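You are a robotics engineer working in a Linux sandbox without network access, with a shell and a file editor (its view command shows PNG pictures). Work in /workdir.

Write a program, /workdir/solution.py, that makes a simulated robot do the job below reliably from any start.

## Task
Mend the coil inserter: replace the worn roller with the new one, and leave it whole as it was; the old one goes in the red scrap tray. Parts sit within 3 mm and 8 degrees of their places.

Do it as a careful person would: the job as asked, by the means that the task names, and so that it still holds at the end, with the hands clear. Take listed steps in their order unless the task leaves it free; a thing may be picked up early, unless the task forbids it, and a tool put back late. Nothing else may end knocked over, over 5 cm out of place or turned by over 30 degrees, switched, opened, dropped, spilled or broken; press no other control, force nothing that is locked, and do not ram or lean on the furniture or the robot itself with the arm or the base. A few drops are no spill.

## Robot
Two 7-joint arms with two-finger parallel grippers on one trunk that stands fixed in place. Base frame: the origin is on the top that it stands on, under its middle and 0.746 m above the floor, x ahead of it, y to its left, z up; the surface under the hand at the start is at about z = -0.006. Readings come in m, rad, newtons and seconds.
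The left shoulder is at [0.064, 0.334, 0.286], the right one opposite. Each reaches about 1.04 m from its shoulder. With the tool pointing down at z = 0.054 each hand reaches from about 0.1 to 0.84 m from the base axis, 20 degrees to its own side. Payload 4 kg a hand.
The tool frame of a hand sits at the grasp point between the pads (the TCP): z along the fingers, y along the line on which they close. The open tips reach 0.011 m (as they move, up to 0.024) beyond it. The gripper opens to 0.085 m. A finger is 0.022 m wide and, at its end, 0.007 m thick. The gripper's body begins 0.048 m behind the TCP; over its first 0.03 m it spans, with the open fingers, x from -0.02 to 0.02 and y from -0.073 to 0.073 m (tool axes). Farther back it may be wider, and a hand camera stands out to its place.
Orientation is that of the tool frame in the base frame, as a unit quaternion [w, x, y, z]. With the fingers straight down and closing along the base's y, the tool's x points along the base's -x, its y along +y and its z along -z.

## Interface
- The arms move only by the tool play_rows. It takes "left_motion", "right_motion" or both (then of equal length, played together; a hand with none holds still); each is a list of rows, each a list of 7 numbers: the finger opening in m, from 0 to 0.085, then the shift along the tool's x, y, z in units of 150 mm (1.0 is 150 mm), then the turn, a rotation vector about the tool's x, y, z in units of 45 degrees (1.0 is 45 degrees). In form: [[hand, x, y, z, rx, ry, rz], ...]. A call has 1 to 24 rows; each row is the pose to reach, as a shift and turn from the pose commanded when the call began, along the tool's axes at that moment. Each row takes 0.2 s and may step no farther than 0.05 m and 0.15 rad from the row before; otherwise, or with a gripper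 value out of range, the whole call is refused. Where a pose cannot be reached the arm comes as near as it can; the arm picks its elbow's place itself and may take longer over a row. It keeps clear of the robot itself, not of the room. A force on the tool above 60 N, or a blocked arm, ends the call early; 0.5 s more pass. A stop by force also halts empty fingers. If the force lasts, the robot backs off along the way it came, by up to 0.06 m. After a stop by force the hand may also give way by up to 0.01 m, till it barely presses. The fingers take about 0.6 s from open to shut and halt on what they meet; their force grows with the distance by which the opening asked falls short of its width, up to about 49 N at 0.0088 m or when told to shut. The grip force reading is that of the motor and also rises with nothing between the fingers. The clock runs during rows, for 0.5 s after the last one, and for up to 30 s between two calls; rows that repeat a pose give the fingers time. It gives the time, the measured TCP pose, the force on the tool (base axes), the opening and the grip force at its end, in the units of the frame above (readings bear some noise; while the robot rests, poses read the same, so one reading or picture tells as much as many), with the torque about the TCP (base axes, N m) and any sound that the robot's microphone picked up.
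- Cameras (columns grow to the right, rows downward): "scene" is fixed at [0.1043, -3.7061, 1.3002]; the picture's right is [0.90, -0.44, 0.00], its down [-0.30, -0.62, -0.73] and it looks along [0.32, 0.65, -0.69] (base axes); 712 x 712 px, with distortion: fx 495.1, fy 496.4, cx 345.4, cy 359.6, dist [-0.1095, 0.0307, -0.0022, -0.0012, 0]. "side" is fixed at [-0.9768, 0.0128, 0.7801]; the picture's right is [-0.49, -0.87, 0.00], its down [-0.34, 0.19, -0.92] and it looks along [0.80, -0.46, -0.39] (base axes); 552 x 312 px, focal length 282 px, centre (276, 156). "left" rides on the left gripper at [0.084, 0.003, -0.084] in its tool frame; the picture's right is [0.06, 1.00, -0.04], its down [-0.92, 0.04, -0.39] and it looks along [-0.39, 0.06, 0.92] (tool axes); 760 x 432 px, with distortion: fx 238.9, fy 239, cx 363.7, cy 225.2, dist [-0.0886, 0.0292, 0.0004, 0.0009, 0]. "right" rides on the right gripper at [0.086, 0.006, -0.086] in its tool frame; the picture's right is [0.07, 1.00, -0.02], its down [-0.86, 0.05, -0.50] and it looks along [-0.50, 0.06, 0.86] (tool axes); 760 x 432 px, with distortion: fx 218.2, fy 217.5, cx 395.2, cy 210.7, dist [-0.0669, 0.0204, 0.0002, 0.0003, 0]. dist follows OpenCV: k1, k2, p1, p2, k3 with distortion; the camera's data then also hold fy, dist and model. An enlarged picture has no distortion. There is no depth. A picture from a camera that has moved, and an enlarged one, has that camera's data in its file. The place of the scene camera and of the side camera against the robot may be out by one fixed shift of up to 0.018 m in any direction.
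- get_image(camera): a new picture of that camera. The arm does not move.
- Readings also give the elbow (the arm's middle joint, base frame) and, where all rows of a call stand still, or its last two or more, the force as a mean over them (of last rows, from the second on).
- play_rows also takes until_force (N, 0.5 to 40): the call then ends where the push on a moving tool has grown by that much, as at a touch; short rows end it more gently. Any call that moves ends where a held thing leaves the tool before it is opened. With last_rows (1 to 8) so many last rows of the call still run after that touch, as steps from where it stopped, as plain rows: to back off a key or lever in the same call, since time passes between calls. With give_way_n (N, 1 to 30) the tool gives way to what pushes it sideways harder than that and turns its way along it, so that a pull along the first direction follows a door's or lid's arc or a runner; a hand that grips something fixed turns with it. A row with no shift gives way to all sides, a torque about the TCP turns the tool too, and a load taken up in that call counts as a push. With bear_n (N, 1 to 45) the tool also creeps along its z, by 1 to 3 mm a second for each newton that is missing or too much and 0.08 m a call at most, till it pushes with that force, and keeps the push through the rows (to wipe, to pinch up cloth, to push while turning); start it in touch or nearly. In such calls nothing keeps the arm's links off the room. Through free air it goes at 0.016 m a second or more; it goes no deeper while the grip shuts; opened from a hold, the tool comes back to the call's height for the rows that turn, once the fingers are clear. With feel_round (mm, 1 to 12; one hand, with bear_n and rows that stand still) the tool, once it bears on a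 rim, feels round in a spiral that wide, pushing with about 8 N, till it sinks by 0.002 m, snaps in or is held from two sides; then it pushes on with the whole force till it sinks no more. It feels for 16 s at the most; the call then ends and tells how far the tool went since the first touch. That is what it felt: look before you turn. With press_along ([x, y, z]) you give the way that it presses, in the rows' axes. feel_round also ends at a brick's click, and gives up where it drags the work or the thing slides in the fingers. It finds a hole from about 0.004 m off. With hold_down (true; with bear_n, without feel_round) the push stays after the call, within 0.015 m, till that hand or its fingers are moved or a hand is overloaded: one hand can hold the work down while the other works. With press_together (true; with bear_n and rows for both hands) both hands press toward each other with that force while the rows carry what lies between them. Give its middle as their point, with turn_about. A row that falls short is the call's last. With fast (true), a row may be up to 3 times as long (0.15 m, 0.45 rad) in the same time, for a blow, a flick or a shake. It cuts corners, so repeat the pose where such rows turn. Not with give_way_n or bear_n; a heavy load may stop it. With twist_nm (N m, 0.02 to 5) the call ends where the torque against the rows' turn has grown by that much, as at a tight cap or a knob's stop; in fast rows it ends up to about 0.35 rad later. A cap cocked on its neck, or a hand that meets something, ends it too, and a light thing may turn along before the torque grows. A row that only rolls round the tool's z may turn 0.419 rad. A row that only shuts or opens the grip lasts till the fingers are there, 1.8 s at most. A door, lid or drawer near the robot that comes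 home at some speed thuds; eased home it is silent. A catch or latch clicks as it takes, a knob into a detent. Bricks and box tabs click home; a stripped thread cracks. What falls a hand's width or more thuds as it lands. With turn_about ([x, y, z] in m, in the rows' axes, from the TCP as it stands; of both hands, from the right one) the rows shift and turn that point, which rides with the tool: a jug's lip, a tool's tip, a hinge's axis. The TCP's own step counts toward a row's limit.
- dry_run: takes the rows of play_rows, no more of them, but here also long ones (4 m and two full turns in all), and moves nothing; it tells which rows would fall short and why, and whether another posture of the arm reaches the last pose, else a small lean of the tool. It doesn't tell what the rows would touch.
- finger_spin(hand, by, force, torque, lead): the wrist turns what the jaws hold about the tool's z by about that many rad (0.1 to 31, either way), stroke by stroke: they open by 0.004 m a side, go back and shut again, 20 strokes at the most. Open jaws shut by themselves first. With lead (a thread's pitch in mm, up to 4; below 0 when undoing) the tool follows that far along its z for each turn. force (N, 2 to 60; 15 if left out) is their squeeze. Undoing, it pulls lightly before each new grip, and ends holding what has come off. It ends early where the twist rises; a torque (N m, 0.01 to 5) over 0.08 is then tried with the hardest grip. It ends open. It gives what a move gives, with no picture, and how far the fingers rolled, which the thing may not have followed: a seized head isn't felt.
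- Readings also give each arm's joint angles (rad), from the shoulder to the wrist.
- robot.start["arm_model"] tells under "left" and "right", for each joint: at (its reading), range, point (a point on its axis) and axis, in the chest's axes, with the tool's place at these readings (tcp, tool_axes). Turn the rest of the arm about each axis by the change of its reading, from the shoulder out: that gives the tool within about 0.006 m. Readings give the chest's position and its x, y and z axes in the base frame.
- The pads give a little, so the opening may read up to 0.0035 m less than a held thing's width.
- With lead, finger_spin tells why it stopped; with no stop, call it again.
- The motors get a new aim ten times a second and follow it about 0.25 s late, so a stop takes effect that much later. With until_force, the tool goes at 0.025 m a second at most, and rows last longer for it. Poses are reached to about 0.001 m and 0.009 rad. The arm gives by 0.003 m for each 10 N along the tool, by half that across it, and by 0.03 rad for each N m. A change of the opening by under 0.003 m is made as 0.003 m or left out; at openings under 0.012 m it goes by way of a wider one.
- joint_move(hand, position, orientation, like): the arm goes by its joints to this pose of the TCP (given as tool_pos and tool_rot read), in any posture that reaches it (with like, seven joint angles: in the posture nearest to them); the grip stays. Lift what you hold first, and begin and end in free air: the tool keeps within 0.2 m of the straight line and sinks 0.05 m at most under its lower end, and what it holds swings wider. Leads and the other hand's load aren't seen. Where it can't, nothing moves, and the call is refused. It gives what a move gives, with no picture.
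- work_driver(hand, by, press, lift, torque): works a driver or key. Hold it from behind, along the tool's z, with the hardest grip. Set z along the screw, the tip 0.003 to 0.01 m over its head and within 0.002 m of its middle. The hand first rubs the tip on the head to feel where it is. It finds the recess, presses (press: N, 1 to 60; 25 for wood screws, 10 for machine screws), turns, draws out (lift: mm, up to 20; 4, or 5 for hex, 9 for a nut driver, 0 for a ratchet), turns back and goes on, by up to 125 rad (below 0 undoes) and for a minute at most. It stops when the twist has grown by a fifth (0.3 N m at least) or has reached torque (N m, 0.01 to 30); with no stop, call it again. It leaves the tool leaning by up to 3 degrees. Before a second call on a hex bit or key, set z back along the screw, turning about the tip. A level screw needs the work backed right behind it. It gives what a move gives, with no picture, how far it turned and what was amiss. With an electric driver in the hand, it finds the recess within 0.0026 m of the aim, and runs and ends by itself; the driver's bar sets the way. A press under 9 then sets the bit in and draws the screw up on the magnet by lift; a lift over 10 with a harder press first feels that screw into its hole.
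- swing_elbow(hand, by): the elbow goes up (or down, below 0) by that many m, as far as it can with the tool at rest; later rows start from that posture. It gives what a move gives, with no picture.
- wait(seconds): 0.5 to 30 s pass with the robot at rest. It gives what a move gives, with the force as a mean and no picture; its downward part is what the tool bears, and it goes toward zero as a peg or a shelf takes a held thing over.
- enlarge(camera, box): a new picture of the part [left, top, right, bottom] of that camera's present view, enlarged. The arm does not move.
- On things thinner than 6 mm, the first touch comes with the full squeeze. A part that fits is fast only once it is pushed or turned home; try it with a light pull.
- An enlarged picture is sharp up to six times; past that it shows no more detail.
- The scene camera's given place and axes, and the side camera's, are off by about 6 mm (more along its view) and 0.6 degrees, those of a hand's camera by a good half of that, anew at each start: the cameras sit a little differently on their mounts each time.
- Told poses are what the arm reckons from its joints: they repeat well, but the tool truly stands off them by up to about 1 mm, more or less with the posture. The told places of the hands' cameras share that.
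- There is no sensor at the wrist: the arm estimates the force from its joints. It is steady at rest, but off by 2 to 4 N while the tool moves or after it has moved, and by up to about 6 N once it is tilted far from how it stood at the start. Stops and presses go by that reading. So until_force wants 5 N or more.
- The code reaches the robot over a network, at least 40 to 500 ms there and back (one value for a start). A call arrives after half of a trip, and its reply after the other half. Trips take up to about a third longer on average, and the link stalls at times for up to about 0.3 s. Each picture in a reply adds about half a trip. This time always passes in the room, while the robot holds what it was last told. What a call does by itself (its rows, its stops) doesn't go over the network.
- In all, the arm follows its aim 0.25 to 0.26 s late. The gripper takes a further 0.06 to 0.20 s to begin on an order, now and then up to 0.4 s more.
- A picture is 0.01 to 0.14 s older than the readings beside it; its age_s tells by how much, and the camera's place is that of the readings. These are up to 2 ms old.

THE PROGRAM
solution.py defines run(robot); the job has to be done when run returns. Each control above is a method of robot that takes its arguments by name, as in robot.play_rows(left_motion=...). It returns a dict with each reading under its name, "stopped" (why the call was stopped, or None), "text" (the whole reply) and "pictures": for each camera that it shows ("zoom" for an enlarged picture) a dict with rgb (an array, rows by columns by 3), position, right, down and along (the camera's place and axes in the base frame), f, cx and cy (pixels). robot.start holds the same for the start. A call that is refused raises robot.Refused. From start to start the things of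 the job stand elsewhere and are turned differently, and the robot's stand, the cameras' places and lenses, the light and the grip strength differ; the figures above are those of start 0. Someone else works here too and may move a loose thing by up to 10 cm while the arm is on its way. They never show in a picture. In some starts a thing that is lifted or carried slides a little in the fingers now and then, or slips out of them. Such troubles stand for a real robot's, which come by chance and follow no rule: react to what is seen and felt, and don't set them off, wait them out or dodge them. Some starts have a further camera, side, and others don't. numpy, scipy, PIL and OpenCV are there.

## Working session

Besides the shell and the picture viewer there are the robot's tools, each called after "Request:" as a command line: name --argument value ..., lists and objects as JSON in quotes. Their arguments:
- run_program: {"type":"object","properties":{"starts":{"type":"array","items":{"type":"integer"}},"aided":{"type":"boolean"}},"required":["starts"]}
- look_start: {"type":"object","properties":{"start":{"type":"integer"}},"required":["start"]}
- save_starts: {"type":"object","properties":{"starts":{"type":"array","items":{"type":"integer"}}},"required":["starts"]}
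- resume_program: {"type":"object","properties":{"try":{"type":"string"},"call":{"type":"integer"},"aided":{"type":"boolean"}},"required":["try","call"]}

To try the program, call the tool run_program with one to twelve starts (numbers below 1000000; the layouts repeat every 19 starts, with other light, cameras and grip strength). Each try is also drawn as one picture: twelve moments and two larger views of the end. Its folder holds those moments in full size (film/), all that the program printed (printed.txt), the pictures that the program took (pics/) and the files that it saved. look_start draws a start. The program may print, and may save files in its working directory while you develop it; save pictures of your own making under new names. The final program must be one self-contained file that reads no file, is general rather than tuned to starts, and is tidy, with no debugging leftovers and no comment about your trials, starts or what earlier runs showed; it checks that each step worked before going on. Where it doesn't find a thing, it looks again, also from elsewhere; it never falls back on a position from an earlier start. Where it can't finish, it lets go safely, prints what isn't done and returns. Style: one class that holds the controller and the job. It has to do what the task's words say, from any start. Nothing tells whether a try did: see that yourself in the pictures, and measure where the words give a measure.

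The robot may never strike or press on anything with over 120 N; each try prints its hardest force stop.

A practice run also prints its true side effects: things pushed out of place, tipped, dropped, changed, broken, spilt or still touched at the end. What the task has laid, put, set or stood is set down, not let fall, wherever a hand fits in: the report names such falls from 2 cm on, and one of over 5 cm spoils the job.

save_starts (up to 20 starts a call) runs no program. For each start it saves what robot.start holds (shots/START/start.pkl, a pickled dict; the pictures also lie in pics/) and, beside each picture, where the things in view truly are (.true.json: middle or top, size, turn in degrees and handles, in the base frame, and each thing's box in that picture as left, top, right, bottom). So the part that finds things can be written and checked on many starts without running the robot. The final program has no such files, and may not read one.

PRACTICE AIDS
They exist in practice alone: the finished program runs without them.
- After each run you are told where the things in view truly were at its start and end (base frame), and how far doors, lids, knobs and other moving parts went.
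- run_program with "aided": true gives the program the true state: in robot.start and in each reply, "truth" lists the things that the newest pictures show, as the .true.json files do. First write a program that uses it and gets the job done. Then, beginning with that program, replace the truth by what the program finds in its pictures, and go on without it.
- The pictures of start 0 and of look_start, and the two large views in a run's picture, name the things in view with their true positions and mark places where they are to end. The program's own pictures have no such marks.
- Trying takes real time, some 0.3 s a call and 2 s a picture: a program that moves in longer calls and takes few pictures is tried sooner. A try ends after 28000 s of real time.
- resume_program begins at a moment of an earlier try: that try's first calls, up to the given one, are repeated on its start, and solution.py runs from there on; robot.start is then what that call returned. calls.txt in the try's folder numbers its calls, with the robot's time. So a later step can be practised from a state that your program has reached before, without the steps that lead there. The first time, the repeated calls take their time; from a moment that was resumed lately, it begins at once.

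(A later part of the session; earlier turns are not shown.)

```bash
cd /workdir && cat dev/wrap.py && cat dev/ov.py && ls runs runs/007_start1 && cat runs/007_start1/log.txt | cut -c1-220
```

```text
# ---- development logging only
import builtins as _b, pickle as _pk, sys as _sys, time as _time, traceback as _tb
np.set_printoptions(precision=4, suppress=True, linewidth=220)
_LOG = open('log.txt', 'w')
_G = SimpleNamespace(n=0, calls=0, truth=None, job=None, seen={}, fits=0)
def _log(*a): _b.print(*a, file=_LOG, flush=True)
def print(*a):
    _log('PRINT', *a); _b.print(*[str(x)[:110] for x in a])
def _stack():
    f = _sys._getframe(2); s = []
    while f:
        if f.f_code.co_name in RollerChange.__dict__ and f.f_code.co_name not in ('run', 'persist', 'drive'): s.append(f.f_code.co_name)
        f = f.f_back
    return '/'.join(s[::-1])
class _Proxy:
    def __init__(s, r): s._r = r; s.start = r.start; s.Refused = r.Refused
    def __getattr__(s, name):
        fn = getattr(s._r, name)
        def call(**kw):
            r = fn(**kw)
            if name != 'dry_run': _G.calls += 1
            if name in ('get_image', 'enlarge'):
                _G.n += 1; _G.truth = r.get('truth')
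                for t in _G.truth or []:
                    if t['name'] in ('new roller', 'worn roller', 'bearing clip', 'red scrap tray'):
                        k = (tuple(np.round(np.array(t['centre']) / .004)), round(t['yaw'] / 4))
                        L = _G.seen.setdefault(t['name'], [])
                        if not any(norm(np.subtract(t['centre'], c)) < .003 for c in L[-3:]):
                            L.append(t['centre']); _log('      TRUTH', t['name'], t['centre'], t['yaw'], t['tilt'])
            elif 'time' in r:
                h = _G.job.arm.name
                ex = {k: v for k, v in r.items() if not k.startswith(('left_', 'right_', 'chest', 'left joints', 'right joints', 'stopped ')) and k not in ('text', 'time', 'truth', 'pictures') and v}
                if 'as was asked' in (ex.get('stopped') or ''): ex['stopped'] = 'TOUCH'
                q = r[h + '_joint angles']
                T = frame(r[h + '_tool_pos'], Rotation.from_quat(np.roll(r[h + '_tool_rot'], -1)).as_rotvec())
                _log(_G.calls, '%.0fs' % r['time'], _stack(), '' if name == 'play_rows' else name, h[0], r[h + '_tool_pos'], np.degrees(hand_angles(T)).round().astype(int), 'F', np.round(r[h + '_wrist_force']).astype(int), 'w', r[h + '_gripper_width'], 'j3,7 %.1f %.1f' % (q[2], q[6]), ex or '')
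            return r
        return call
_fit = fit
def fit(views, shape, pose, size, shift, turn, *a, **k):
    t0 = _time.time(); r = _fit(views, shape, pose, size, shift, turn, *a, **k); job = _G.job
    name = 'bearing clip' if shape is CLIP or len(shape) == 1 and shape[0][0] is CAP else 'red scrap tray' if shape is TRAY else 'new roller' if shape is job.new.shape else 'worn roller' if shape is job.worn.shape else 'machine' if len(shape) > 10 else 'pads'
    err = ''
    c = [np.array(t['centre']) for t in (_G.truth or []) if t['name'] == name] if name != 'machine' else _G.mach
    if c:
        p = apply(r.pose, (0, 0, -.006 * job.scale if name == 'bearing clip' else 0))
        err = 'ERR %s' % (min((p - x for x in c), key=norm) * 1e3).round(1)
    _G.fits += 1
    _log('    fit', _G.fits, 'pic', _G.n, _stack().split('/')[-1], name, 'sup %.2f vis %.2f' % (r.support, r.visible), r.pose[:3, 3], 'moved', ((r.pose - pose)[:3, 3] * 1e3).round(1), '%.1fdeg' % np.degrees(angle(r.pose, pose)), 'size %.3f %.3f' % tuple(r.size[:2]) if (r.size != size).any() else '', err)
    _G.rec.append(dict(n=_G.fits, name=name, where=_stack(), views=[{**{x: y for x, y in vars(v).items() if x not in ('image', 'dx', 'dy')}} for v in views], shape=shape, pose=pose, size=size, args=(shift, turn, *a), kw=k, res=vars(r), truth=_G.truth))
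    return r
_mv = RollerChange.make_view
def _make_view(self, picture, *a, **k):
    v = _mv(self, picture, *a, **k)
    if not any(picture is p for p in self.robot.start['pictures'].values()):
        v.n = _G.n; cv2.imwrite('p%03d.jpg' % _G.n, np.asarray(picture['rgb'])[..., ::-1], [cv2.IMWRITE_JPEG_QUALITY, 97, cv2.IMWRITE_JPEG_SAMPLING_FACTOR, cv2.IMWRITE_JPEG_SAMPLING_FACTOR_444])
        _G.views[_G.n] = dict(view={x: y for x, y in vars(v).items() if x not in ('image', 'dx', 'dy')}, truth=_G.truth, where=_stack(), tool=self.tool(), machine=self.machine, scale=self.scale, bench=self.bench)
    return v
RollerChange.make_view = _make_view
def run(robot):
    _G.rec = []; _G.views = {}
    _G.mach = [np.array(t['centre']) for t in robot.start.get('truth') or [] if t['name'] == 'worn roller']
    _G.job = RollerChange(_Proxy(robot))
    try: _hook(_G.job) if '_hook' in globals() else _G.job.run()
    except Exception: _log(_tb.format_exc()); raise
    finally:
        _pk.dump((_G.rec, _G.views), open('rec.pkl', 'wb')); _log('cpu', _time.process_time())
import sys,pickle; sys.path.insert(0,'/workdir/dev')
from main import *
def getview(R,d):
    v=SimpleNamespace(**d); im=cv2.imread(f'{R}/p%03d.jpg'%v.n)[...,::-1]; v.raw=im.copy()
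    v.image=cv2.GaussianBlur(im.astype(np.float32),(0,0),.9); v.dx=cv2.Sobel(v.image,-1,1,0)/8; v.dy=cv2.Sobel(v.image,-1,0,1)/8; return v
def overlay(v,shape,pose,size,im=None,col=(0,255,0)):
    im=(255*(v.raw/255.)**.7).astype(np.uint8) if im is None else im
    S=[apply(pose,s*size) for s,_ in shape]; m,_=outline(v,S)
    for p in project(v,mark_points(m,np.concatenate(S))): cv2.circle(im,tuple(int(round(x)) for x in p),1,col,-1)
    return im
def sheet(ims,cols=2,W=760,out='/workdir/pics/v1.png'):
    L=[cv2.resize(i,(W,W*432//760),interpolation=cv2.INTER_AREA) for i in ims]; L+=[L[0]*0]*(-len(L)%cols)
    cv2.imwrite(out,np.vstack([np.hstack(L[k:k+cols]) for k in range(0,len(L),cols)])[...,::-1])
if __name__=='__main__':
    ims=[]
    for a in sys.argv[2:]:
        if '/' in a: R=a; rec,views=pickle.load(open(R+'/rec.pkl','rb')); continue
        if a[0]=='p':
            v=getview(R,views[int(a[1:])]['view']); im=(255*(v.raw/255.)**.7).astype(np.uint8); t=a
        else:
            r=rec[int(a)-1]; v=getview(R,r['views'][-1]); im=overlay(v,r['shape'],r['res']['pose'],r['res']['size']); t='%s %s %.2f'%(a,r['name'],r['res']['support'])
        cv2.putText(im,R.split('_')[-1]+' '+t,(5,22),0,.75,(255,255,0),2); ims.append(im)
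    c=int(sys.argv[1]); sheet(ims,c,min(760,1500//c))
runs:
002_start1
003_start1
005_start1
006_start15
006_start2
006_start38
006_start5
006_start8
007_start1

runs/007_start1:
calls.txt
film
film.png
log.txt
p001.jpg
p002.jpg
p003.jpg
p004.jpg
p005.jpg
p006.jpg
p007.jpg
p008.jpg
p009.jpg
p010.jpg
p011.jpg
p012.jpg
p013.jpg
p014.jpg
p015.jpg
p016.jpg
p017.jpg
p018.jpg
p019.jpg
p020.jpg
p021.jpg
p022.jpg
p023.jpg
p024.jpg
p025.jpg
p026.jpg
p027.jpg
p028.jpg
p029.jpg
p030.jpg
p031.jpg
p032.jpg
p033.jpg
p034.jpg
p035.jpg
p036.jpg
p037.jpg
p038.jpg
p039.jpg
p040.jpg
p041.jpg
p042.jpg
p043.jpg
p044.jpg
p045.jpg
pics
printed.txt
rec.pkl
solution.py
1 3s get_ready/stand_by/travel  l [0.2735, 0.2581, 0.3696] [70  0  0] F [-2 -3  0] w 0.0852 j3,7 0.0 1.6 
      TRUTH new roller [0.319, 0.153, 0.013] 16.0 0
      TRUTH bearing clip [0.343, -0.039, 0.081] -95.0 0
      TRUTH bearing clip [0.329, -0.208, 0.081] -95.0 0
      TRUTH worn roller [0.336, -0.124, 0.061] -95.0 0
      TRUTH red scrap tray [0.267, -0.337, 0.008] -117.0 0
    fit 1 pic 1 calibrate_camera pads sup 0.95 vis 1.00 [0.2746 0.253  0.3708] moved [ 1.1 -5.1  1.2] 0.0deg  
3 7s get_ready/stand_by/travel  r [0.2764, -0.2517, 0.3699] [-70   0   0] F [ 1 -1  1] w 0.0852 j3,7 0.7 1.2 
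4 8s get_ready/stand_by/travel swing_elbow r [0.2765, -0.2517, 0.3699] [-70   0   0] F [0 0 0] w 0.0852 j3,7 0.6 1.3 {'right hand out of reach, approached as far as the arm can': 'row 1'}
    fit 2 pic 2 calibrate_camera pads sup 0.84 vis 1.00 [ 0.2747 -0.2557  0.3658] moved [-1.8 -4.  -4.1] 0.0deg  
6 11s get_ready/find_machine/travel  r [0.3196, -0.0602, 0.3698] [-90   0   0] F [-1 -2  3] w 0.0852 j3,7 0.5 0.8 
    fit 3 pic 3 spot_machine machine sup 0.58 vis 1.00 [ 0.4468 -0.13    0.066 ] moved [-4.3 -4.4  0. ] 0.3deg size 0.988 0.988 ERR [110.8  -6.    5. ]
    fit 4 pic 3 spot_machine machine sup 0.90 vis 1.00 [ 0.3335 -0.1228  0.066 ] moved [ 1.4 -0.   0. ] 4.2deg size 0.989 0.989 ERR [-2.5  1.2  5. ]
    fit 5 pic 3 spot_machine machine sup 0.46 vis 0.98 [ 0.4453 -0.1496  0.066 ] moved [-3.8 12.   0. ] 0.2deg size 0.988 0.988 ERR [109.3 -25.6   5. ]
    fit 6 pic 3 spot_machine machine sup 0.66 vis 1.00 [ 0.3317 -0.1417  0.066 ] moved [ 1.6 17.1  0. ] 4.9deg size 0.996 0.996 ERR [ -4.3 -17.7   5. ]
    fit 7 pic 3 spot_machine machine sup 0.16 vis 1.00 [ 0.1247 -0.0071  0.066 ] moved [-0.4  4.5  0. ] 0.1deg size 1.034 1.034 ERR [-211.3  116.9    5. ]
    fit 8 pic 3 spot_machine machine sup 0.16 vis 1.00 [ 0.0017 -0.0141  0.066 ] moved [-4.4 -5.3  0. ] 0.6deg size 1.035 1.035 ERR [-334.3  109.9    5. ]
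8 14s get_ready/find_machine/spot_machine/travel  r [0.29, -0.1504, 0.3692] [-90   0   0] F [-1  2  2] w 0.0852 j3,7 0.5 0.9 
    fit 9 pic 4 spot_machine machine sup 0.91 vis 1.00 [ 0.3339 -0.1242  0.062 ] moved [  0.6  -6.7 -18. ] 0.3deg size 0.998 0.998 ERR [-2.1 -0.2  1. ]
    fit 10 pic 4 spot_machine machine sup 0.91 vis 1.00 [ 0.3339 -0.1244  0.0614] moved [ 0.4 -1.6 -4.6] 0.3deg size 1.000 1.000 ERR [-2.1 -0.4  0.4]
    fit 11 pic 4 spot_machine machine sup 0.91 vis 1.00 [ 0.3339 -0.1244  0.0612] moved [0.2 3.7 9.2] 0.3deg size 1.001 1.001 ERR [-2.1 -0.4  0.2]
10 20s get_ready/find_machine/travel  r [0.3288, -0.1849, 0.1814] [176   0   0] F [0 2 2] w 0.0852 j3,7 0.6 -0.4 
12 23s get_ready/find_machine/travel  r [0.3386, -0.0647, 0.1808] [176   0   0] F [0 0 1] w 0.0852 j3,7 0.5 -0.6 
    fit 12 pic 6 find_machine machine sup 0.71 vis 1.00 [ 0.3361 -0.1226  0.0625] moved [2.2 1.7 1.1] 0.1deg size 0.999 0.999 ERR [0.1 1.4 1.5]
14 27s get_ready/switch_to/stand_by/travel  l [0.1406, 0.5463, 0.3666] [160   0   0] F [-2 -2 -1] w 0.0852 j3,7 0.7 1.2 
15 28s get_ready/switch_to/stand_by/travel swing_elbow l [0.1398, 0.5463, 0.3664] [160   0   0] F [-1 -3 -1] w 0.0852 j3,7 0.6 1.3 {'left hand out of reach, approached as far as the arm can': 'row 1'}
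16 32s get_ready/locate/look_over/travel  r [0.2559, -0.1168, 0.3663] [180   0   0] F [0 0 1] w 0.0852 j3,7 0.4 -0.9 
    fit 13 pic 7 match new roller sup 0.86 vis 1.00 [0.3183 0.1587 0.0133] moved [-2.  -0.7 -1.2] 1.2deg  ERR [-0.7  5.7  0.3]
18 38s pull_clip/take/travel  r [0.3427, -0.0383, 0.1868] [-94   0   0] F [-1  0  1] w 0.0524 j3,7 0.4 0.9 
    fit 14 pic 8 sight_machine machine sup 0.79 vis 0.42 [ 0.3353 -0.1236  0.0622] moved [-0.8 -1.  -0.2] 0.1deg  ERR [-0.7  0.4  1.2]
20 39s pull_clip/take/travel  r [0.3421, -0.0398, 0.1421] [-94   0   0] F [-2  0  3] w 0.052 j3,7 0.4 0.9 
21 42s pull_clip/take/lower  r [0.3417, -0.0396, 0.1071] [-94   0   0] F [-2 -1  4] w 0.052 j3,7 0.4 1.0 
22 44s pull_clip/take/fingers  r [0.3419, -0.0395, 0.1074] [-94   0   0] F [ 0 -3  4] w 0.036 j3,7 0.4 1.0 
23 46s pull_clip/take/rise  r [0.3419, -0.0396, 0.1312] [-94   0   0] F [-1  0  0] w 0.036 j3,7 0.4 0.9 {'heard': 'pop'}
24 48s pull_clip/take/rise  r [0.3417, -0.0402, 0.1607] [-94   0   0] F [0 1 1] w 0.036 j3,7 0.4 0.9 
      TRUTH bearing clip [0.342, -0.039, 0.134] -94.0 0
    fit 15 pic 9 sight_load bearing clip sup 0.92 vis 1.00 [ 0.3415 -0.0399  0.14  ] moved [ 0.1 -0.3 -1.5] 2.8deg  ERR [-0.5 -1.2 -0. ]
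27 51s pull_clip/set_aside/carry/travel  r [0.2261, -0.0465, 0.0968] [-94   0   3] F [-2 -1  1] w 0.036 j3,7 0.3 0.8 
      TRUTH bearing clip [0.226, -0.044, 0.071] -95.0 3
    fit 16 pic 11 sight_load bearing clip sup 0.88 vis 1.00 [ 0.2258 -0.0456  0.0763] moved [-0.2 -0.3  0.2] 6.8deg  ERR [-0.1 -0.9 -0.7]
29 52s pull_clip/set_aside/put_down/travel  r [0.2268, -0.0434, 0.0763] [-95   0  -4] F [0 0 3] w 0.036 j3,7 0.3 0.7 
30 56s pull_clip/set_aside/put_down/lower  r [0.2265, -0.044, 0.0354] [-95   0  -4] F [-1  0  3] w 0.036 j3,7 0.3 0.7 {'stopped': 'TOUCH'}
31 57s pull_clip/set_aside/put_down/release/fingers  r [0.2265, -0.044, 0.0353] [-95   0  -4] F [-1  0  2] w 0.0456 j3,7 0.3 0.7 
32 58s pull_clip/set_aside/put_down/release/rise  r [0.2262, -0.044, 0.066] [-95   0  -4] F [ 0  0 -1] w 0.0456 j3,7 0.3 0.7 
33 60s pull_clip/set_aside/put_down/release/rise  r [0.2263, -0.0436, 0.1159] [-95   0  -4] F [-1  2  0] w 0.0608 j3,7 0.4 0.6 
34 63s pull_clip/take/travel  r [0.3286, -0.2087, 0.1871] [-94   0   0] F [-2  3  0] w 0.0516 j3,7 0.6 1.2 
      TRUTH bearing clip [0.227, -0.046, 0.009] -95.0 0
      TRUTH bearing clip [0.329, -0.208, 0.081] -95.0 0
    fit 17 pic 12 sight_machine machine sup 0.98 vis 0.64 [ 0.3347 -0.1236  0.0617] moved [-0.6  0.1 -0.5] 0.1deg  ERR [-1.3  0.4  0.7]
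36 64s pull_clip/take/travel  r [0.3283, -0.2086, 0.1411] [-94   0   0] F [-1  1  2] w 0.0516 j3,7 0.6 1.3 
37 67s pull_clip/take/lower  r [0.3278, -0.2092, 0.1068] [-94   0   0] F [-1  0  1] w 0.0516 j3,7 0.5 1.4 
38 69s pull_clip/take/fingers  r [0.3291, -0.2089, 0.107] [-94   0   0] F [2 0 1] w 0.036 j3,7 0.5 1.4 
39 72s pull_clip/take/rise  r [0.3281, -0.2087, 0.1308] [-94   0   0] F [-2  0 -1] w 0.036 j3,7 0.6 1.4 {'heard': 'pop'}
40 72s pull_clip/take/rise  r [0.328, -0.209, 0.1612] [-94   0   0] F [-1  2 -2] w 0.036 j3,7 0.6 1.3 
      TRUTH bearing clip [0.328, -0.208, 0.135] -94.0 0
    fit 18 pic 13 sight_load bearing clip sup 0.97 vis 1.00 [ 0.3279 -0.2092  0.1402] moved [ 0.7 -0.9 -1.7] 2.6deg  ERR [-0.1 -1.5 -0.8]
43 76s pull_clip/set_aside/look_over/travel  r [0.2944, -0.1209, 0.2472] [-90   0   0] F [-2 -2  0] w 0.036 j3,7 0.4 0.9 
      TRUTH bearing clip [0.294, -0.12, 0.221] -90.0 0
      TRUTH bearing clip [0.227, -0.046, 0.009] -95.0 0
46 82s pull_clip/set_aside/carry/travel  r [0.2244, -0.1347, 0.121] [131   0   2] F [-1  1  2] w 0.036 j3,7 0.4 -1.7 
47 83s pull_clip/set_aside/carry/travel  r [0.2245, -0.1346, 0.0971] [131   0   2] F [-1  0  3] w 0.036 j3,7 0.3 -1.6 
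      TRUTH bearing clip [0.225, -0.136, 0.071] 131.0 2
    fit 19 pic 17 sight_load bearing clip sup 0.89 vis 1.00 [ 0.2248 -0.1345  0.0766] moved [-0.2  0.5  0.5] 6.7deg  ERR [ 0.2  1.  -0.4]
49 85s pull_clip/set_aside/put_down/travel  r [0.226, -0.1364, 0.0768] [131   0  -4] F [0 0 2] w 0.036 j3,7 0.1 -1.3 
50 88s pull_clip/set_aside/put_down/lower  r [0.2262, -0.1367, 0.0354] [131   0  -4] F [-1  1  4] w 0.036 j3,7 -0.0 -1.3 {'stopped': 'TOUCH'}
51 90s pull_clip/set_aside/put_down/release/fingers  r [0.2261, -0.1367, 0.0353] [131   0  -4] F [-1  1  3] w 0.0456 j3,7 -0.0 -1.3 
52 91s pull_clip/set_aside/put_down/release/rise  r [0.2262, -0.1373, 0.0657] [131   0  -4] F [-2  1  0] w 0.0456 j3,7 0.1 -1.3 
53 92s pull_clip/set_aside/put_down/release/rise  r [0.2264, -0.1373, 0.1154] [131   0  -4] F [0 0 0] w 0.0608 j3,7 0.2 -1.4 
54 95s scrap_worn_roller/locate/look_over/travel  r [0.2547, -0.1184, 0.367] [150   0   0] F [-2 -1  0] w 0.0852 j3,7 0.1 -1.4 
      TRUTH bearing clip [0.225, -0.135, 0.009] 131.0 0
    fit 20 pic 18 match red scrap tray sup 0.98 vis 0.69 [ 0.2586 -0.3289  0.0105] moved [19.7 -7.4  0. ] 1.7deg size 0.938 1.042 ERR [-8.4  8.1  2.5]
56 101s scrap_worn_roller/take/switch_to/stand_by/travel  r [0.1418, -0.5406, 0.3668] [-160    0    0] F [0 1 2] w 0.0852 j3,7 0.7 0.2 
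57 105s scrap_worn_roller/take/switch_to/stand_by/travel swing_elbow r [0.1417, -0.5399, 0.3671] [-160    0    0] F [0 1 0] w 0.0852 j3,7 0.5 1.3 {'right hand out of reach, approached as far as the arm can': 'row 1'}
58 111s scrap_worn_roller/take/travel  l [0.3337, -0.1197, 0.3656] [86  0  0] F [-2 -2 -3] w 0.0524 j3,7 -0.7 0.4 
59 113s scrap_worn_roller/take/travel  l [0.334, -0.1233, 0.1564] [86  0  0] F [-2 -4 -1] w 0.0524 j3,7 -0.7 0.3 
60 115s scrap_worn_roller/take/travel swing_elbow l [0.3341, -0.1233, 0.1567] [86  0  0] F [ 0 -6  0] w 0.0524 j3,7 -0.1 0.6 {'left hand out of reach, approached as far as the arm can': 'row 1'}
    fit 21 pic 19 sight_machine machine sup 0.97 vis 0.82 [ 0.336  -0.1241  0.062 ] moved [ 1.3 -0.6  0.2] 0.1deg  ERR [-0.  -0.1  1. ]
62 117s scrap_worn_roller/take/travel  l [0.3349, -0.1234, 0.1118] [86  0  0] F [-1 -2 -1] w 0.0524 j3,7 -0.1 0.6 
63 120s scrap_worn_roller/take/lower  l [0.3353, -0.1237, 0.0768] [86  0  0] F [-1 -3  1] w 0.0524 j3,7 -0.1 0.6 
64 121s scrap_worn_roller/take/fingers  l [0.336, -0.1235, 0.077] [86  0  0] F [ 2 -3  0] w 0.036 j3,7 -0.1 0.6 
65 124s scrap_worn_roller/take/rise  l [0.3352, -0.1237, 0.0999] [86  0  0] F [-1 -4 -5] w 0.036 j3,7 -0.1 0.6 
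66 125s scrap_worn_roller/take/rise  l [0.3356, -0.1236, 0.1305] [86  0  0] F [-1 -3 -4] w 0.036 j3,7 -0.1 0.6 
67 128s scrap_worn_roller/carry/travel  l [0.2568, -0.3287, 0.1362] [153   0   0] F [-1 -2 -3] w 0.036 j3,7 0.2 -0.8 
      TRUTH worn roller [0.258, -0.327, 0.115] -27.0 0
    fit 22 pic 20 match red scrap tray sup 0.39 vis 0.63 [ 0.2556 -0.3348  0.0105] moved [-3.  -5.9  0. ] 0.2deg  ERR [-11.4   2.2   2.5]
PRINT Trying again: the scrap tray is not where it was
69 130s rise  l [0.2581, -0.3276, 0.1617] [153   0   0] F [-2 -3 -5] w 0.036 j3,7 0.2 -0.8 
70 131s scrap_worn_roller/locate/look_over/travel  l [0.2588, -0.3284, 0.1608] [150   0   0] F [-3 -3 -4] w 0.036 j3,7 0.2 -0.7 
      TRUTH worn roller [0.258, -0.328, 0.144] -30.0 1
72 135s scrap_worn_roller/locate/look_over/travel  l [0.2586, -0.1478, 0.3668] [-180    0    0] F [-1 -4 -5] w 0.036 j3,7 0.3 -1.1 
      TRUTH worn roller [0.259, -0.148, 0.35] 0.0 1
    fit 23 pic 22 match red scrap tray sup 0.85 vis 1.00 [ 0.2788 -0.3476  0.0105] moved [12.2 -4.7  0. ] 1.9deg  ERR [ 11.8 -10.6   2.5]
74 140s scrap_worn_roller/carry/travel  l [0.2789, -0.3443, 0.1329] [153  12   0] F [-2 -3 -4] w 0.036 j3,7 0.1 -0.6 
      TRUTH worn roller [0.278, -0.347, 0.117] -27.0 13
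    fit 24 pic 23 match red scrap tray sup 0.82 vis 0.49 [ 0.2792 -0.3432  0.0105] moved [0.4 4.4 0. ] 0.3deg  ERR [12.2 -6.2  2.5]
    fit 25 pic 24 sight_load worn roller sup 0.79 vis 1.00 [ 0.2778 -0.3474  0.1171] moved [-0.2 -0.1 -1.1] 0.3deg  ERR [-0.2 -0.4  0.1]
77 142s scrap_worn_roller/put_down/travel  l [0.2796, -0.3395, 0.0743] [154  12   0] F [-1 -2 -2] w 0.0356 j3,7 0.1 -0.6 
78 146s scrap_worn_roller/put_down/lower  l [0.2792, -0.3398, 0.0328] [154  12   0] F [-2 -2 -3] w 0.0356 j3,7 0.1 -0.6 {'stopped': 'TOUCH'}
79 147s scrap_worn_roller/put_down/release/fingers  l [0.2793, -0.3402, 0.0331] [154  12   0] F [-2 -1 -2] w 0.0456 j3,7 0.1 -0.6 
80 149s scrap_worn_roller/put_down/release/rise  l [0.2799, -0.3397, 0.0625] [154  12   0] F [-2 -3 -2] w 0.046 j3,7 0.1 -0.6 
81 150s scrap_worn_roller/put_down/release/rise  l [0.28, -0.3399, 0.1119] [154  12   0] F [-1 -3 -1] w 0.0596 j3,7 0.1 -0.6 
      TRUTH worn roller [0.278, -0.343, 0.016] -26.0 11
    fit 26 pic 25 match red scrap tray sup 0.56 vis 0.87 [ 0.2785 -0.3459  0.0105] moved [-0.7 -2.7  0. ] 0.1deg  ERR [10.5 -7.9  2.5]
PRINT Trying again: the scrap tray is not where it was
83 152s rise  l [0.28, -0.3403, 0.1611] [154  12   0] F [-2 -2 -2] w 0.0596 j3,7 0.1 -0.6 
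84 154s scrap_worn_roller/locate/look_over/travel  l [0.3283, -0.2588, 0.1612] [150   0   0] F [-2 -5  0] w 0.0852 j3,7 0.2 -0.5 
    fit 27 pic 26 match red scrap tray sup 0.11 vis 0.95 [ 0.3013 -0.2995  0.0105] moved [19.1 -7.3  0. ] 0.1deg  ERR [33.3 38.5  2.5]
    fit 28 pic 26 match red scrap tray sup 0.15 vis 0.93 [ 0.2518 -0.4096  0.0105] moved [-16.4  -3.4   0. ] 4.5deg  ERR [-16.2 -71.6   2.5]
    fit 29 pic 26 match red scrap tray sup 0.02 vis 0.89 [ 0.2113 -0.3127  0.0105] moved [-4.9  1.5  0. ] 0.7deg  ERR [-56.7  25.3   2.5]
86 158s scrap_worn_roller/locate/look_over/travel  l [0.2792, -0.1634, 0.3663] [-180    0    0] F [ 0 -5 -2] w 0.0852 j3,7 0.3 -1.1 
    fit 30 pic 27 match red scrap tray sup 0.00 vis 1.00 [ 0.2512 -0.7712  0.0105] moved [0. 0. 0.] 0.0deg  ERR [ -16.8 -433.2    2.5]
    fit 31 pic 27 match red scrap tray sup 0.03 vis 1.00 [ 0.4262 -0.7335  0.0105] moved [ 3.  -6.3  0. ] 2.5deg  ERR [ 158.2 -395.5    2.5]
    fit 32 pic 27 match red scrap tray sup 0.00 vis 1.00 [ 0.3152 -0.7492  0.0105] moved [0. 0. 0.] 0.0deg  ERR [  47.2 -411.2    2.5]
88 160s scrap_worn_roller/locate/look_over/travel  l [0.2563, -0.119, 0.3668] [-180    0    0] F [-1 -4 -1] w 0.0852 j3,7 0.3 -1.1 
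    fit 33 pic 28 match red scrap tray sup 0.09 vis 1.00 [ 0.2805 -0.2867  0.0105] moved [-7.7  9.5  0. ] 1.5deg  ERR [12.5 51.3  2.5]
    fit 34 pic 28 match red scrap tray sup 0.00 vis 0.76 [0.5162 0.1158 0.0105] moved [0. 0. 0.] 0.0deg  ERR [248.2 453.8   2.5]
    fit 35 pic 28 match red scrap tray sup 0.07 vis 0.63 [0.5572 0.1772 0.0105] moved [ 1.  -2.6  0. ] 1.7deg  ERR [289.2 515.2   2.5]
90 163s scrap_worn_roller/locate/look_over/travel  l [0.2704, -0.1602, 0.3661] [-180    0    0] F [-2 -2 -1] w 0.0852 j3,7 0.3 -1.1 
    fit 36 pic 29 match red scrap tray sup 0.00 vis 1.00 [ 0.2417 -0.7678  0.0105] moved [0. 0. 0.] 0.0deg  ERR [ -26.3 -429.8    2.5]
    fit 37 pic 29 match red scrap tray sup 0.11 vis 1.00 [ 0.3979 -0.7421  0.0105] moved [-13.8 -20.3   0. ] 3.8deg  ERR [ 129.9 -404.1    2.5]
    fit 38 pic 29 match red scrap tray sup 0.00 vis 1.00 [ 0.3057 -0.7458  0.0105] moved [0. 0. 0.] 0.0deg  ERR [  37.7 -407.8    2.5]
92 167s scrap_worn_roller/locate/look_over/travel  l [0.2719, 0.1008, 0.3669] [-150    0    0] F [-2 -4  0] w 0.0852 j3,7 0.4 -1.3 
    fit 39 pic 30 match red scrap tray sup 0.17 vis 0.92 [ 0.2907 -0.327   0.0105] moved [-11.8  -0.3   0. ] 4.6deg  ERR [22.7 11.   2.5]
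    fit 40 pic 30 match red scrap tray sup 0.05 vis 0.93 [ 0.3033 -0.3032  0.0105] moved [20.7 -6.4  0. ] 1.0deg  ERR [35.3 34.8  2.5]
    fit 41 pic 30 match red scrap tray sup 0.15 vis 1.00 [0.0799 0.2255 0.0105] moved [3.3 0.3 0. ] 3.6deg  ERR [-188.1  563.5    2.5]
94 170s scrap_worn_roller/locate/look_over/travel  l [0.1364, -0.1114, 0.3668] [180   0   0] F [ 0 -2 -2] w 0.0852 j3,7 0.2 -1.3 
    fit 42 pic 31 match red scrap tray sup 0.31 vis 0.89 [0.3653 0.1311 0.0105] moved [ -5.3 -25.7   0. ] 13.6deg  ERR [ 97.3 469.1   2.5]
    fit 43 pic 31 match red scrap tray sup 0.23 vis 0.70 [0.4153 0.147  0.0105] moved [ 10.8 -21.7   0. ] 12.7deg  ERR [147.3 485.    2.5]
    fit 44 pic 31 match red scrap tray sup 0.00 vis 0.52 [0.4465 0.0168 0.0105] moved [0. 0. 0.] 0.0deg  ERR [178.5 354.8   2.5]
96 175s scrap_worn_roller/locate/look_over/travel  l [0.315, 0.2781, 0.3671] [-120    0    0] F [-2 -5 -1] w 0.0852 j3,7 0.7 -1.4 
    fit 45 pic 32 match red scrap tray sup 0.06 vis 1.00 [-0.107   0.3252  0.0105] moved [ 5.1 22.7  0. ] 6.5deg  ERR [-375.   663.2    2.5]
    fit 46 pic 32 match red scrap tray sup 0.05 vis 0.86 [-0.0044  0.2704  0.0105] moved [ 9.7 -8.   0. ] 1.3deg  ERR [-272.4  608.4    2.5]
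    fit 47 pic 32 match red scrap tray sup 0.04 vis 0.60 [-0.0135  0.0857  0.0105] moved [-1.4 -0.8  0. ] 0.4deg  ERR [-281.5  423.7    2.5]
98 180s scrap_worn_roller/locate/look_over/switch_to/stand_by/travel  l [0.1379, 0.545, 0.3686] [160   0   0] F [-1 -4 -2] w 0.0852 j3,7 0.7 0.1 
99 185s scrap_worn_roller/locate/look_over/switch_to/stand_by/travel swing_elbow l [0.1384, 0.5449, 0.369] [160   0   0] F [-2 -4 -2] w 0.0852 j3,7 0.2 1.5 {'left hand out of reach, approached as far as the arm can': 'ro
100 190s scrap_worn_roller/locate/look_over/travel  r [0.3098, -0.4736, 0.367] [30  0  0] F [-3  0  1] w 0.0852 j3,7 -0.2 -2.1 
101 191s scrap_worn_roller/locate/look_over/travel  r [0.3096, -0.4736, 0.3671] [30  0  0] F [-3  0  1] w 0.0852 j3,7 -0.2 -2.1 
    fit 48 pic 33 match red scrap tray sup 0.08 vis 1.00 [ 0.2293 -0.3487  0.0105] moved [  9.4 -25.5   0. ] 2.7deg  ERR [-38.7 -10.7   2.5]
    fit 49 pic 33 match red scrap tray sup 0.86 vis 1.00 [ 0.2591 -0.3347  0.0105] moved [-10.8   4.4   0. ] 1.6deg  ERR [-8.9  3.3  2.5]
103 198s scrap_worn_roller/take/switch_to/stand_by/travel  r [0.1415, -0.5396, 0.367] [-160    0    0] F [1 0 1] w 0.0852 j3,7 0.4 1.4 
104 199s scrap_worn_roller/take/switch_to/stand_by/travel  r [0.1416, -0.5396, 0.3669] [-160    0    0] F [1 1 1] w 0.0852 j3,7 0.4 1.4 
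105 205s scrap_worn_roller/take/travel  l [0.2433, -0.1255, 0.3662] [155   0   6] F [-2 -2 -1] w 0.0524 j3,7 -1.6 -0.1 
106 208s scrap_worn_roller/take/travel swing_elbow l [0.2434, -0.126, 0.3669] [155   0   6] F [ 0 -2 -2] w 0.0524 j3,7 -2.9 -0.7 {'left hand out of reach, approached as far as the arm can': 'row 1'}
107 212s scrap_worn_roller/take/travel  l [0.2762, -0.3428, 0.1111] [154   0   8] F [-1 -3  1] w 0.0524 j3,7 -2.6 -0.6 
    fit 50 pic 34 match worn roller sup 0.77 vis 1.00 [ 0.2776 -0.344   0.0167] moved [-0.6 -1.1 -0.4] 0.6deg  ERR [-0.4 -1.   0.7]
109 214s scrap_worn_roller/take/travel  l [0.2752, -0.3432, 0.0663] [154   0   8] F [-3 -3 -1] w 0.0524 j3,7 -2.6 -0.6 
110 217s scrap_worn_roller/take/lower  l [0.2753, -0.3434, 0.0313] [154   0   8] F [-2 -2  1] w 0.0524 j3,7 -2.6 -0.6 
111 218s scrap_worn_roller/take/fingers  l [0.2754, -0.343, 0.0317] [154   0   8] F [-2 -3  0] w 0.0352 j3,7 -2.6 -0.6 
112 221s scrap_worn_roller/take/rise  l [0.2749, -0.3434, 0.0555] [154   0   8] F [-1 -3 -4] w 0.0352 j3,7 -2.6 -0.6 
113 222s scrap_worn_roller/take/rise  l [0.2753, -0.3436, 0.0875] [154   0   8] F [-3 -4 -4] w 0.0352 j3,7 -2.6 -0.6 
114 223s scrap_worn_roller/carry/travel  l [0.2567, -0.3335, 0.1336] [154   0   8] F [-2 -5 -4] w 0.0352 j3,7 -2.6 -0.7 
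      TRUTH worn roller [0.259, -0.334, 0.118] -26.0 11
    fit 51 pic 35 match red scrap tray sup 0.39 vis 0.58 [ 0.256  -0.3358  0.0105] moved [-3.1 -1.1  0. ] 0.1deg  ERR [-11.    3.2   2.5]
PRINT Trying again: the scrap tray is not where it was
116 225s rise  l [0.2573, -0.3338, 0.1614] [154   0   8] F [-1 -2 -5] w 0.0352 j3,7 -2.6 -0.7 
117 227s scrap_worn_roller/locate/look_over/travel  l [0.3078, -0.2506, 0.161] [150   0   0] F [-3 -4 -3] w 0.0352 j3,7 -2.6 -0.4 
      TRUTH worn roller [0.308, -0.25, 0.146] -30.0 14
    fit 52 pic 36 match red scrap tray sup 0.86 vis 0.91 [ 0.2781 -0.3465  0.0105] moved [6.  1.2 0. ] 1.4deg  ERR [11.1 -7.5  2.5]
119 229s scrap_worn_roller/carry/travel  l [0.2753, -0.3472, 0.1354] [154   0   8] F [-2 -2 -2] w 0.0352 j3,7 -2.6 -0.7 
      TRUTH worn roller [0.278, -0.346, 0.117] -27.0 11
    fit 53 pic 37 match red scrap tray sup 0.55 vis 0.58 [ 0.2783 -0.3447  0.0105] moved [0.2 1.8 0. ] 0.1deg  ERR [11.3 -5.7  2.5]
PRINT Trying again: the scrap tray is not where it was
121 231s rise  l [0.2764, -0.3452, 0.1611] [154   0   8] F [-2 -2 -5] w 0.0352 j3,7 -2.6 -0.7 
122 233s scrap_worn_roller/locate/look_over/travel  l [0.3275, -0.2621, 0.1614] [150   0  -1] F [-1 -2 -3] w 0.0352 j3,7 -2.6 -0.4 
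      TRUTH worn roller [0.327, -0.262, 0.146] -30.0 14
    fit 54 pic 38 match red scrap tray sup 0.96 vis 0.79 [ 0.2785 -0.3469  0.0105] moved [-4.6  6.7  0. ] 1.2deg  ERR [11.5 -7.9  2.5]
124 236s scrap_worn_roller/carry/travel  l [0.2768, -0.3464, 0.1339] [154   0   8] F [-2 -2 -2] w 0.0352 j3,7 -2.5 -0.6 
    fit 55 pic 39 match red scrap tray sup 0.56 vis 0.57 [ 0.2774 -0.3469  0.0105] moved [-1.  -0.1  0. ] 0.3deg  ERR [10.4 -7.9  2.5]
PRINT Trying again: the scrap tray is not where it was
126 238s rise  l [0.2768, -0.3466, 0.1616] [154   0   8] F [-3 -3 -3] w 0.0352 j3,7 -2.5 -0.7 
127 240s scrap_worn_roller/locate/look_over/travel  l [0.3274, -0.262, 0.1614] [150   0   0] F [-2 -5 -3] w 0.0352 j3,7 -2.6 -0.4 
    fit 56 pic 40 match red scrap tray sup 0.95 vis 0.78 [ 0.2781 -0.3472  0.0105] moved [-3.3  6.7  0. ] 1.3deg  ERR [11.1 -8.2  2.5]
129 243s scrap_worn_roller/carry/travel  l [0.276, -0.3464, 0.1328] [154   0   8] F [-1 -3 -2] w 0.0352 j3,7 -2.5 -0.6 
    fit 57 pic 41 match red scrap tray sup 0.55 vis 0.57 [ 0.2776 -0.3467  0.0105] moved [-0.6  0.5  0. ] 0.3deg  ERR [10.6 -7.7  2.5]
PRINT Trying again: the scrap tray is not where it was
131 245s rise  l [0.2766, -0.3463, 0.1612] [154   0   8] F [-2 -2 -5] w 0.0352 j3,7 -2.5 -0.6 
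132 247s scrap_worn_roller/locate/look_over/travel  l [0.3274, -0.2622, 0.161] [150   0   0] F [-2 -3 -4] w 0.0352 j3,7 -2.6 -0.4 
    fit 58 pic 42 match red scrap tray sup 0.94 vis 0.76 [ 0.2782 -0.347   0.0105] moved [-7.   7.2  0. ] 1.4deg  ERR [11.2 -8.   2.5]
134 250s scrap_worn_roller/carry/travel  l [0.2764, -0.3463, 0.1327] [154   0   8] F [-1 -2 -3] w 0.0352 j3,7 -2.5 -0.6 
    fit 59 pic 43 match red scrap tray sup 0.56 vis 0.57 [ 0.2776 -0.3466  0.0105] moved [-0.6  0.5  0. ] 0.1deg  ERR [10.6 -7.6  2.5]
PRINT Trying again: the scrap tray is not where it was
136 252s rise  l [0.2756, -0.3461, 0.1605] [154   0   8] F [-1 -5 -3] w 0.0352 j3,7 -2.5 -0.7 
137 254s scrap_worn_roller/locate/look_over/travel  l [0.3271, -0.2628, 0.1612] [150   0   0] F [-3 -4 -4] w 0.0352 j3,7 -2.6 -0.4 
    fit 60 pic 44 match red scrap tray sup 0.94 vis 0.72 [ 0.2783 -0.3472  0.0105] moved [-2.9  6.9  0. ] 1.3deg  ERR [11.3 -8.2  2.5]
139 257s scrap_worn_roller/carry/travel  l [0.2756, -0.347, 0.1336] [154   0   8] F [-1 -2 -3] w 0.0352 j3,7 -2.5 -0.6 
    fit 61 pic 45 match red scrap tray sup 0.56 vis 0.57 [ 0.2776 -0.3467  0.0105] moved [-0.7  0.5  0. ] 0.3deg  ERR [10.6 -7.7  2.5]
PRINT Trying again: the scrap tray is not where it was
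141 259s rise  l [0.2765, -0.347, 0.1607] [154   0   8] F [-1 -4 -4] w 0.0352 j3,7 -2.5 -0.7 
PRINT Stopped: it went wrong too often. Not done: lay the worn roller in the scrap tray; fit the new roller; refit the first clip; refit the second clip; draw the hands back
cpu 13.102964898
```

```bash
cd /workdir && sed -n 322,560p dev/main.py
```

```text
def plan_view(view, centre, radius):
    """The picture redrawn on the level plane through centre: image, validity and points."""
    ticks = np.arange(-radius, radius + PLAN_STEP / 2, PLAN_STEP)
    grid = np.stack(np.meshgrid(ticks, ticks, 0), axis=-1)[:, :, 0] + centre
    pixels = project(view, grid.reshape(-1, 3)).reshape(len(ticks), -1, 2)
    valid = in_picture(view, pixels)
    for cover in view.covers:
        valid[valid] = outside(view, grid[valid], silhouette(view, cover)) > 2
    return sample(view.image, pixels) + 4, valid, grid


def patch(image, length, width, x=0.0, y=0.0):
    """At each pixel of a plan view, the mean over a rectangle that lies at x, y from it."""
    size = [2 * int(side / PLAN_STEP / 2) + 1 for side in (length, width)]
    return np.roll(cv2.blur(image, size), (-round(y / PLAN_STEP), -round(x / PLAN_STEP)), (0, 1))


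def darkness(image):
    return -np.log(image.max(axis=-1) / 150)


def orangeness(image):
    red, green, blue = np.moveaxis(image, -1, 0)
    return np.minimum(red - green, 2 * (green - blue)) / (red / 2 + 100)


def redness(image):
    red, green, blue = np.moveaxis(image, -1, 0)
    return (red - green - np.abs(green - blue)) / red


def bar_score(length, width):
    """A detector for a bar along x that stands out on all four sides."""
    def score(image):
        thirds = [patch(image, length / 3, 0.8 * width, k * length / 3.3) for k in (-1, 0, 1)]
        around = [patch(image, length, 0.008, y=s * (0.55 * width + 0.008)) for s in (-1, 1)]
        around += [patch(image, 0.008, width, s * (0.55 * length + 0.008)) for s in (-1, 1)]
        return np.min(thirds, axis=0) - (np.mean(around, axis=0) + np.max(around, axis=0)) / 2
    return score


def vent_score(image):
    """A detector for the row of vent slots along x."""
    phase = 2 * np.pi * np.arange(image.shape[1]) * PLAN_STEP / 0.01
    detail = image - patch(image, 0.01, 0)
    ripple = np.hypot(*(patch(detail * wave(phase), 0.04, 0.014) for wave in (np.cos, np.sin)))
    row = np.min([patch(ripple, 0, 0, x) for x in (-0.044, 0, 0.044)], axis=0)
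    return row - np.mean([patch(ripple, 0.08, 0, y=y) for y in (-0.02, 0.02)], axis=0)


def scan(view, centre, radius, tint, score, count):
    """The level poses around centre at which a detector responds most, with its response."""
    image, valid, grid = plan_view(view, centre, radius)
    if not valid.any():
        return []
    tinted = tint(image)
    tinted = np.where(valid, tinted, np.median(tinted[valid])).astype(np.float32)
    degrees, scores = np.arange(0, 180, 5), []
    for degree in degrees:
        turn = cv2.getRotationMatrix2D(((len(grid) - 1) / 2,) * 2, float(degree), 1)
        turned = cv2.warpAffine(tinted, turn, valid.shape, borderMode=cv2.BORDER_REPLICATE)
        scores.append(cv2.warpAffine(score(turned).astype(np.float32), turn, valid.shape,
                                     flags=cv2.INTER_LINEAR | cv2.WARP_INVERSE_MAP))
    yaws = np.radians(degrees)[np.argmax(scores, axis=0)]
    best = np.max(scores, axis=0) * valid * (norm(grid - centre, axis=2) < radius - 0.04)
    found = []
    while len(found) < count and best.max() > 0:
        at = np.unravel_index(best.argmax(), best.shape)
        found.append((frame(grid[at], (0, 0, yaws[at])), best[at]))
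        best[norm(grid - grid[at], axis=2) < 0.035] = 0
    return found


# ---------------------------------------------------------------------------- the job

class RollerChange:
    """Drives one arm at a time through the repair.

    A step that goes wrong raises RuntimeError and is tried again from a fresh look;
    LookupError means that the job can't go on.
    """

    def __init__(self, robot):
        self.robot = robot
        self.state = robot.start
        self.arms = [self.make_arm(name) for name in ("left", "right")]
        self.sounds = []
        self.dead_ends = []
        self.bench = 0.0
        self.machine = None
        self.scale = 1.0
        self.load = None
        self.in_hand = None
        self.clips = [self.make_part("bearing clip", CLIP, darkness, (0.03, 0.018), seat, True)
                      for seat in CLIP_SEATS]
        self.worn = self.make_part("worn roller", [(DRUM, "any")] + SHAFTS, darkness,
                                   (0.15, 0.036), (0, 0, 0), True)
        self.new = self.make_part("new roller", [(DRUM, "warm")] + SHAFTS, orangeness,
                                  (0.15, 0.036), (0, 0, 0), False)
        self.tray = self.make_part("scrap tray", TRAY, redness, TRAY_SIZE[:2], None, False)

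    def make_arm(self, name):
        model = self.state["arm_model"][name]
        joints = np.array(model["point"] + [model["tcp"]])[[1, 3, 5, 7]]
        shoulder = joints[0] + self.state["chest position"]
        return SimpleNamespace(name=name, shoulder=shoulder, side=np.sign(shoulder[1]),
                               links=norm(np.diff(joints, axis=0), axis=1), aim=self.tool(name),
                               opening=OPEN, camera_error=np.zeros(3))

    @staticmethod
    def make_part(name, shape, tint, footprint, seat, seated):
        return SimpleNamespace(name=name, shape=shape, tint=tint, footprint=footprint, seat=seat,
                               seated=seated, pose=None, size=np.ones(3), astray=not seated)

    # ------------------------------------------------------------------------ readings

    def reading(self, name):
        return self.state[f"{self.arm.name}_{name}"]

    def tool(self, name=None):
        name = name or self.arm.name
        turn = Rotation.from_quat(np.roll(self.state[name + "_tool_rot"], -1))
        return frame(self.state[name + "_tool_pos"], turn.as_rotvec())

    def seat(self, part):
        return self.machine @ frame(self.scale * np.array(part.seat))

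    @staticmethod
    def solids(part, pose):
        return [apply(pose, solid * part.size) for solid, _ in part.shape]

    def resting(self, part, pose, floor):
        """The pose moved up or down till the part lies on a floor of that height."""
        return raised(pose, floor - np.concatenate(self.solids(part, pose))[:, 2].min())

    # ------------------------------------------------------------------------ reach

    @staticmethod
    def posture(arm, pose):
        """With the elbow up: the wrist's distance, the elbow's place and the wrist's angles."""
        upper, fore, hand = arm.links
        wrist = pose[:3, 3] - hand * pose[:3, 2] - arm.shoulder
        reach, azimuth = norm(wrist), np.arctan2(wrist[1], wrist[0])
        bend = np.arccos(np.clip((reach ** 2 - upper ** 2 - fore ** 2) / (2 * upper * fore), -1, 1))
        lean = np.arccos(wrist[2] / reach) - np.arctan2(np.sin(bend), upper / fore + np.cos(bend))
        upper_arm, forearm = Rotation.from_euler(
            "ZY", ((azimuth, lean), (azimuth, lean + bend))).as_matrix()
        x, y, z = forearm[:, 2] @ pose[:3, :3]
        return SimpleNamespace(reach=reach, elbow=arm.shoulder + upper * upper_arm[:, 2],
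                               flex=np.arccos(np.clip(z, -1, 1)), twist=np.arctan2(-y, x))

    def ground(self, points):
        """The height of whatever is known to stand under each point."""
        heights = np.full(len(points), self.bench)
        for centre in [arm.shoulder[:2] for arm in self.arms] + [np.zeros(2)]:
            heights[norm(points[:, :2] - centre, axis=1) < 0.075] = 0.3
        if self.machine is None:
            return heights
        x, y, _ = apply(inv(self.machine), points).T
        tops = [np.clip(3 * (y - LEAFLET_LINE), 0, 0.29)]
        for front, back, top in ((-0.035, 0.08, DECK_HEIGHT), (-0.016, 0.016, 0.1),
                                 (0.046, 0.076, 0.09)):
            inside = (np.abs(x) < 0.11) & (y > front * self.scale) & (y < back * self.scale)
            tops.append(inside * top * self.scale)
        return np.maximum(heights, self.bench + np.max(tops, axis=0))

    def strain(self, arm, pose, opening=0.05):
        """How awkward a tool pose is for an arm; infinite if it is out of the question."""
        cost = np.arccos(np.clip(-pose[2, 2], -1, 1))
        for stop in (pose, raised(pose, max(0, self.bench + CARRY_HEIGHT - pose[2, 3]))):
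            posture = self.posture(arm, stop)
            room = min(posture.reach - WRIST_REACH[0], WRIST_REACH[1] - posture.reach)
            if room < 0 or posture.flex > 1.95 or abs(posture.twist) > 2.7:
                return np.inf
            cost += 4 * max(0, 0.03 - room) + 0.3 * max(0, abs(posture.twist) - 2.1)
        if any(other is arm and distance(pose, end) < 0.03 and angle(pose, end) < 0.15
               for other, end in self.dead_ends):
            cost += 3
        points = apply(pose, np.concatenate(gripper_solids(opening) + [CAMERA_BODY]))
        cost += 100 * max(0, (self.ground(points) - points[:, 2]).max())
        turn = abs(posture.twist - self.posture(arm, arm.aim).twist)
        return cost + (0.02 * turn if arm is self.arm else 0.15)

    def easiest(self, poses, arms=None):
        """The arm and the pose, of those given, with the least strain."""
        options = [(arm, pose) for arm in arms or [self.arm] for pose in poses]
        costs = [self.strain(*option) for option in options]
        if not np.isfinite(min(costs, default=np.inf)):
            raise RuntimeError("the place is out of reach")
        return options[np.argmin(costs)]

    # ------------------------------------------------------------------------ moving

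    def drive(self, poses, until_force=None):
        """Play the poses, one a row. Tells whether a touch from below ended the move."""
        arm = self.arm
        options = {"until_force": until_force} if until_force else {}
        for first in range(0, len(poses), 24):
            steps = [inv(arm.aim) @ pose for pose in poses[first:first + 24]]
            rows = [np.r_[arm.opening, step[:3, 3] / 0.15,
                          Rotation.from_matrix(step[:3, :3]).as_rotvec() / (np.pi / 4)].tolist()
                    for step in steps]
            self.state = self.robot.play_rows(**{arm.name + "_motion": rows}, **options)
            self.sounds.append(str(self.state.get("heard", "")))
            arm.aim, stopped = arm.aim @ steps[-1], self.state["stopped"]
            touched = bool(stopped) and "as was asked" in stopped
            if touched:
                arm.aim[2, 3] = self.tool()[2, 3]
            elif stopped:
                arm.aim = self.tool()
            if self.load and self.reading("gripper_width") < 0.008:
                self.lose_load()
            if touched:
                return True
            if stopped:
                raise RuntimeError(stopped)
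        return False

    def lose_load(self):
        part, self.load = self.load, None
        part.pose, part.astray = self.tool() @ self.in_hand, True
        raise RuntimeError(f"the {part.name} is not in the fingers any more")

    def fingers(self, opening):
        self.arm.opening = min(float(opening), OPEN)
        self.drive([self.arm.aim])

    def rise(self, height, step=0.03):
        count = int(np.ceil(abs(height) / step))
        self.drive([raised(self.arm.aim, height * (k + 1) / count) for k in range(count)])

    def within_reach(self, pose):
        """The pose, moved level toward or away from the shoulder as far as the arm needs it."""
        arm, pose = self.arm, pose.copy()
        tool = pose[:2, 3] - arm.shoulder[:2]
        pose[:2, 3] += tool * max(0, np.interp(pose[2, 3], (0.18, 0.3), (0, 0.21)) / norm(tool) - 1)
        wrist = pose[:3, 3] - arm.links[2] * pose[:3, 2] - arm.shoulder
        limits = np.sqrt(np.maximum(np.square(WRIST_REACH) - wrist[2] ** 2, 0))
```

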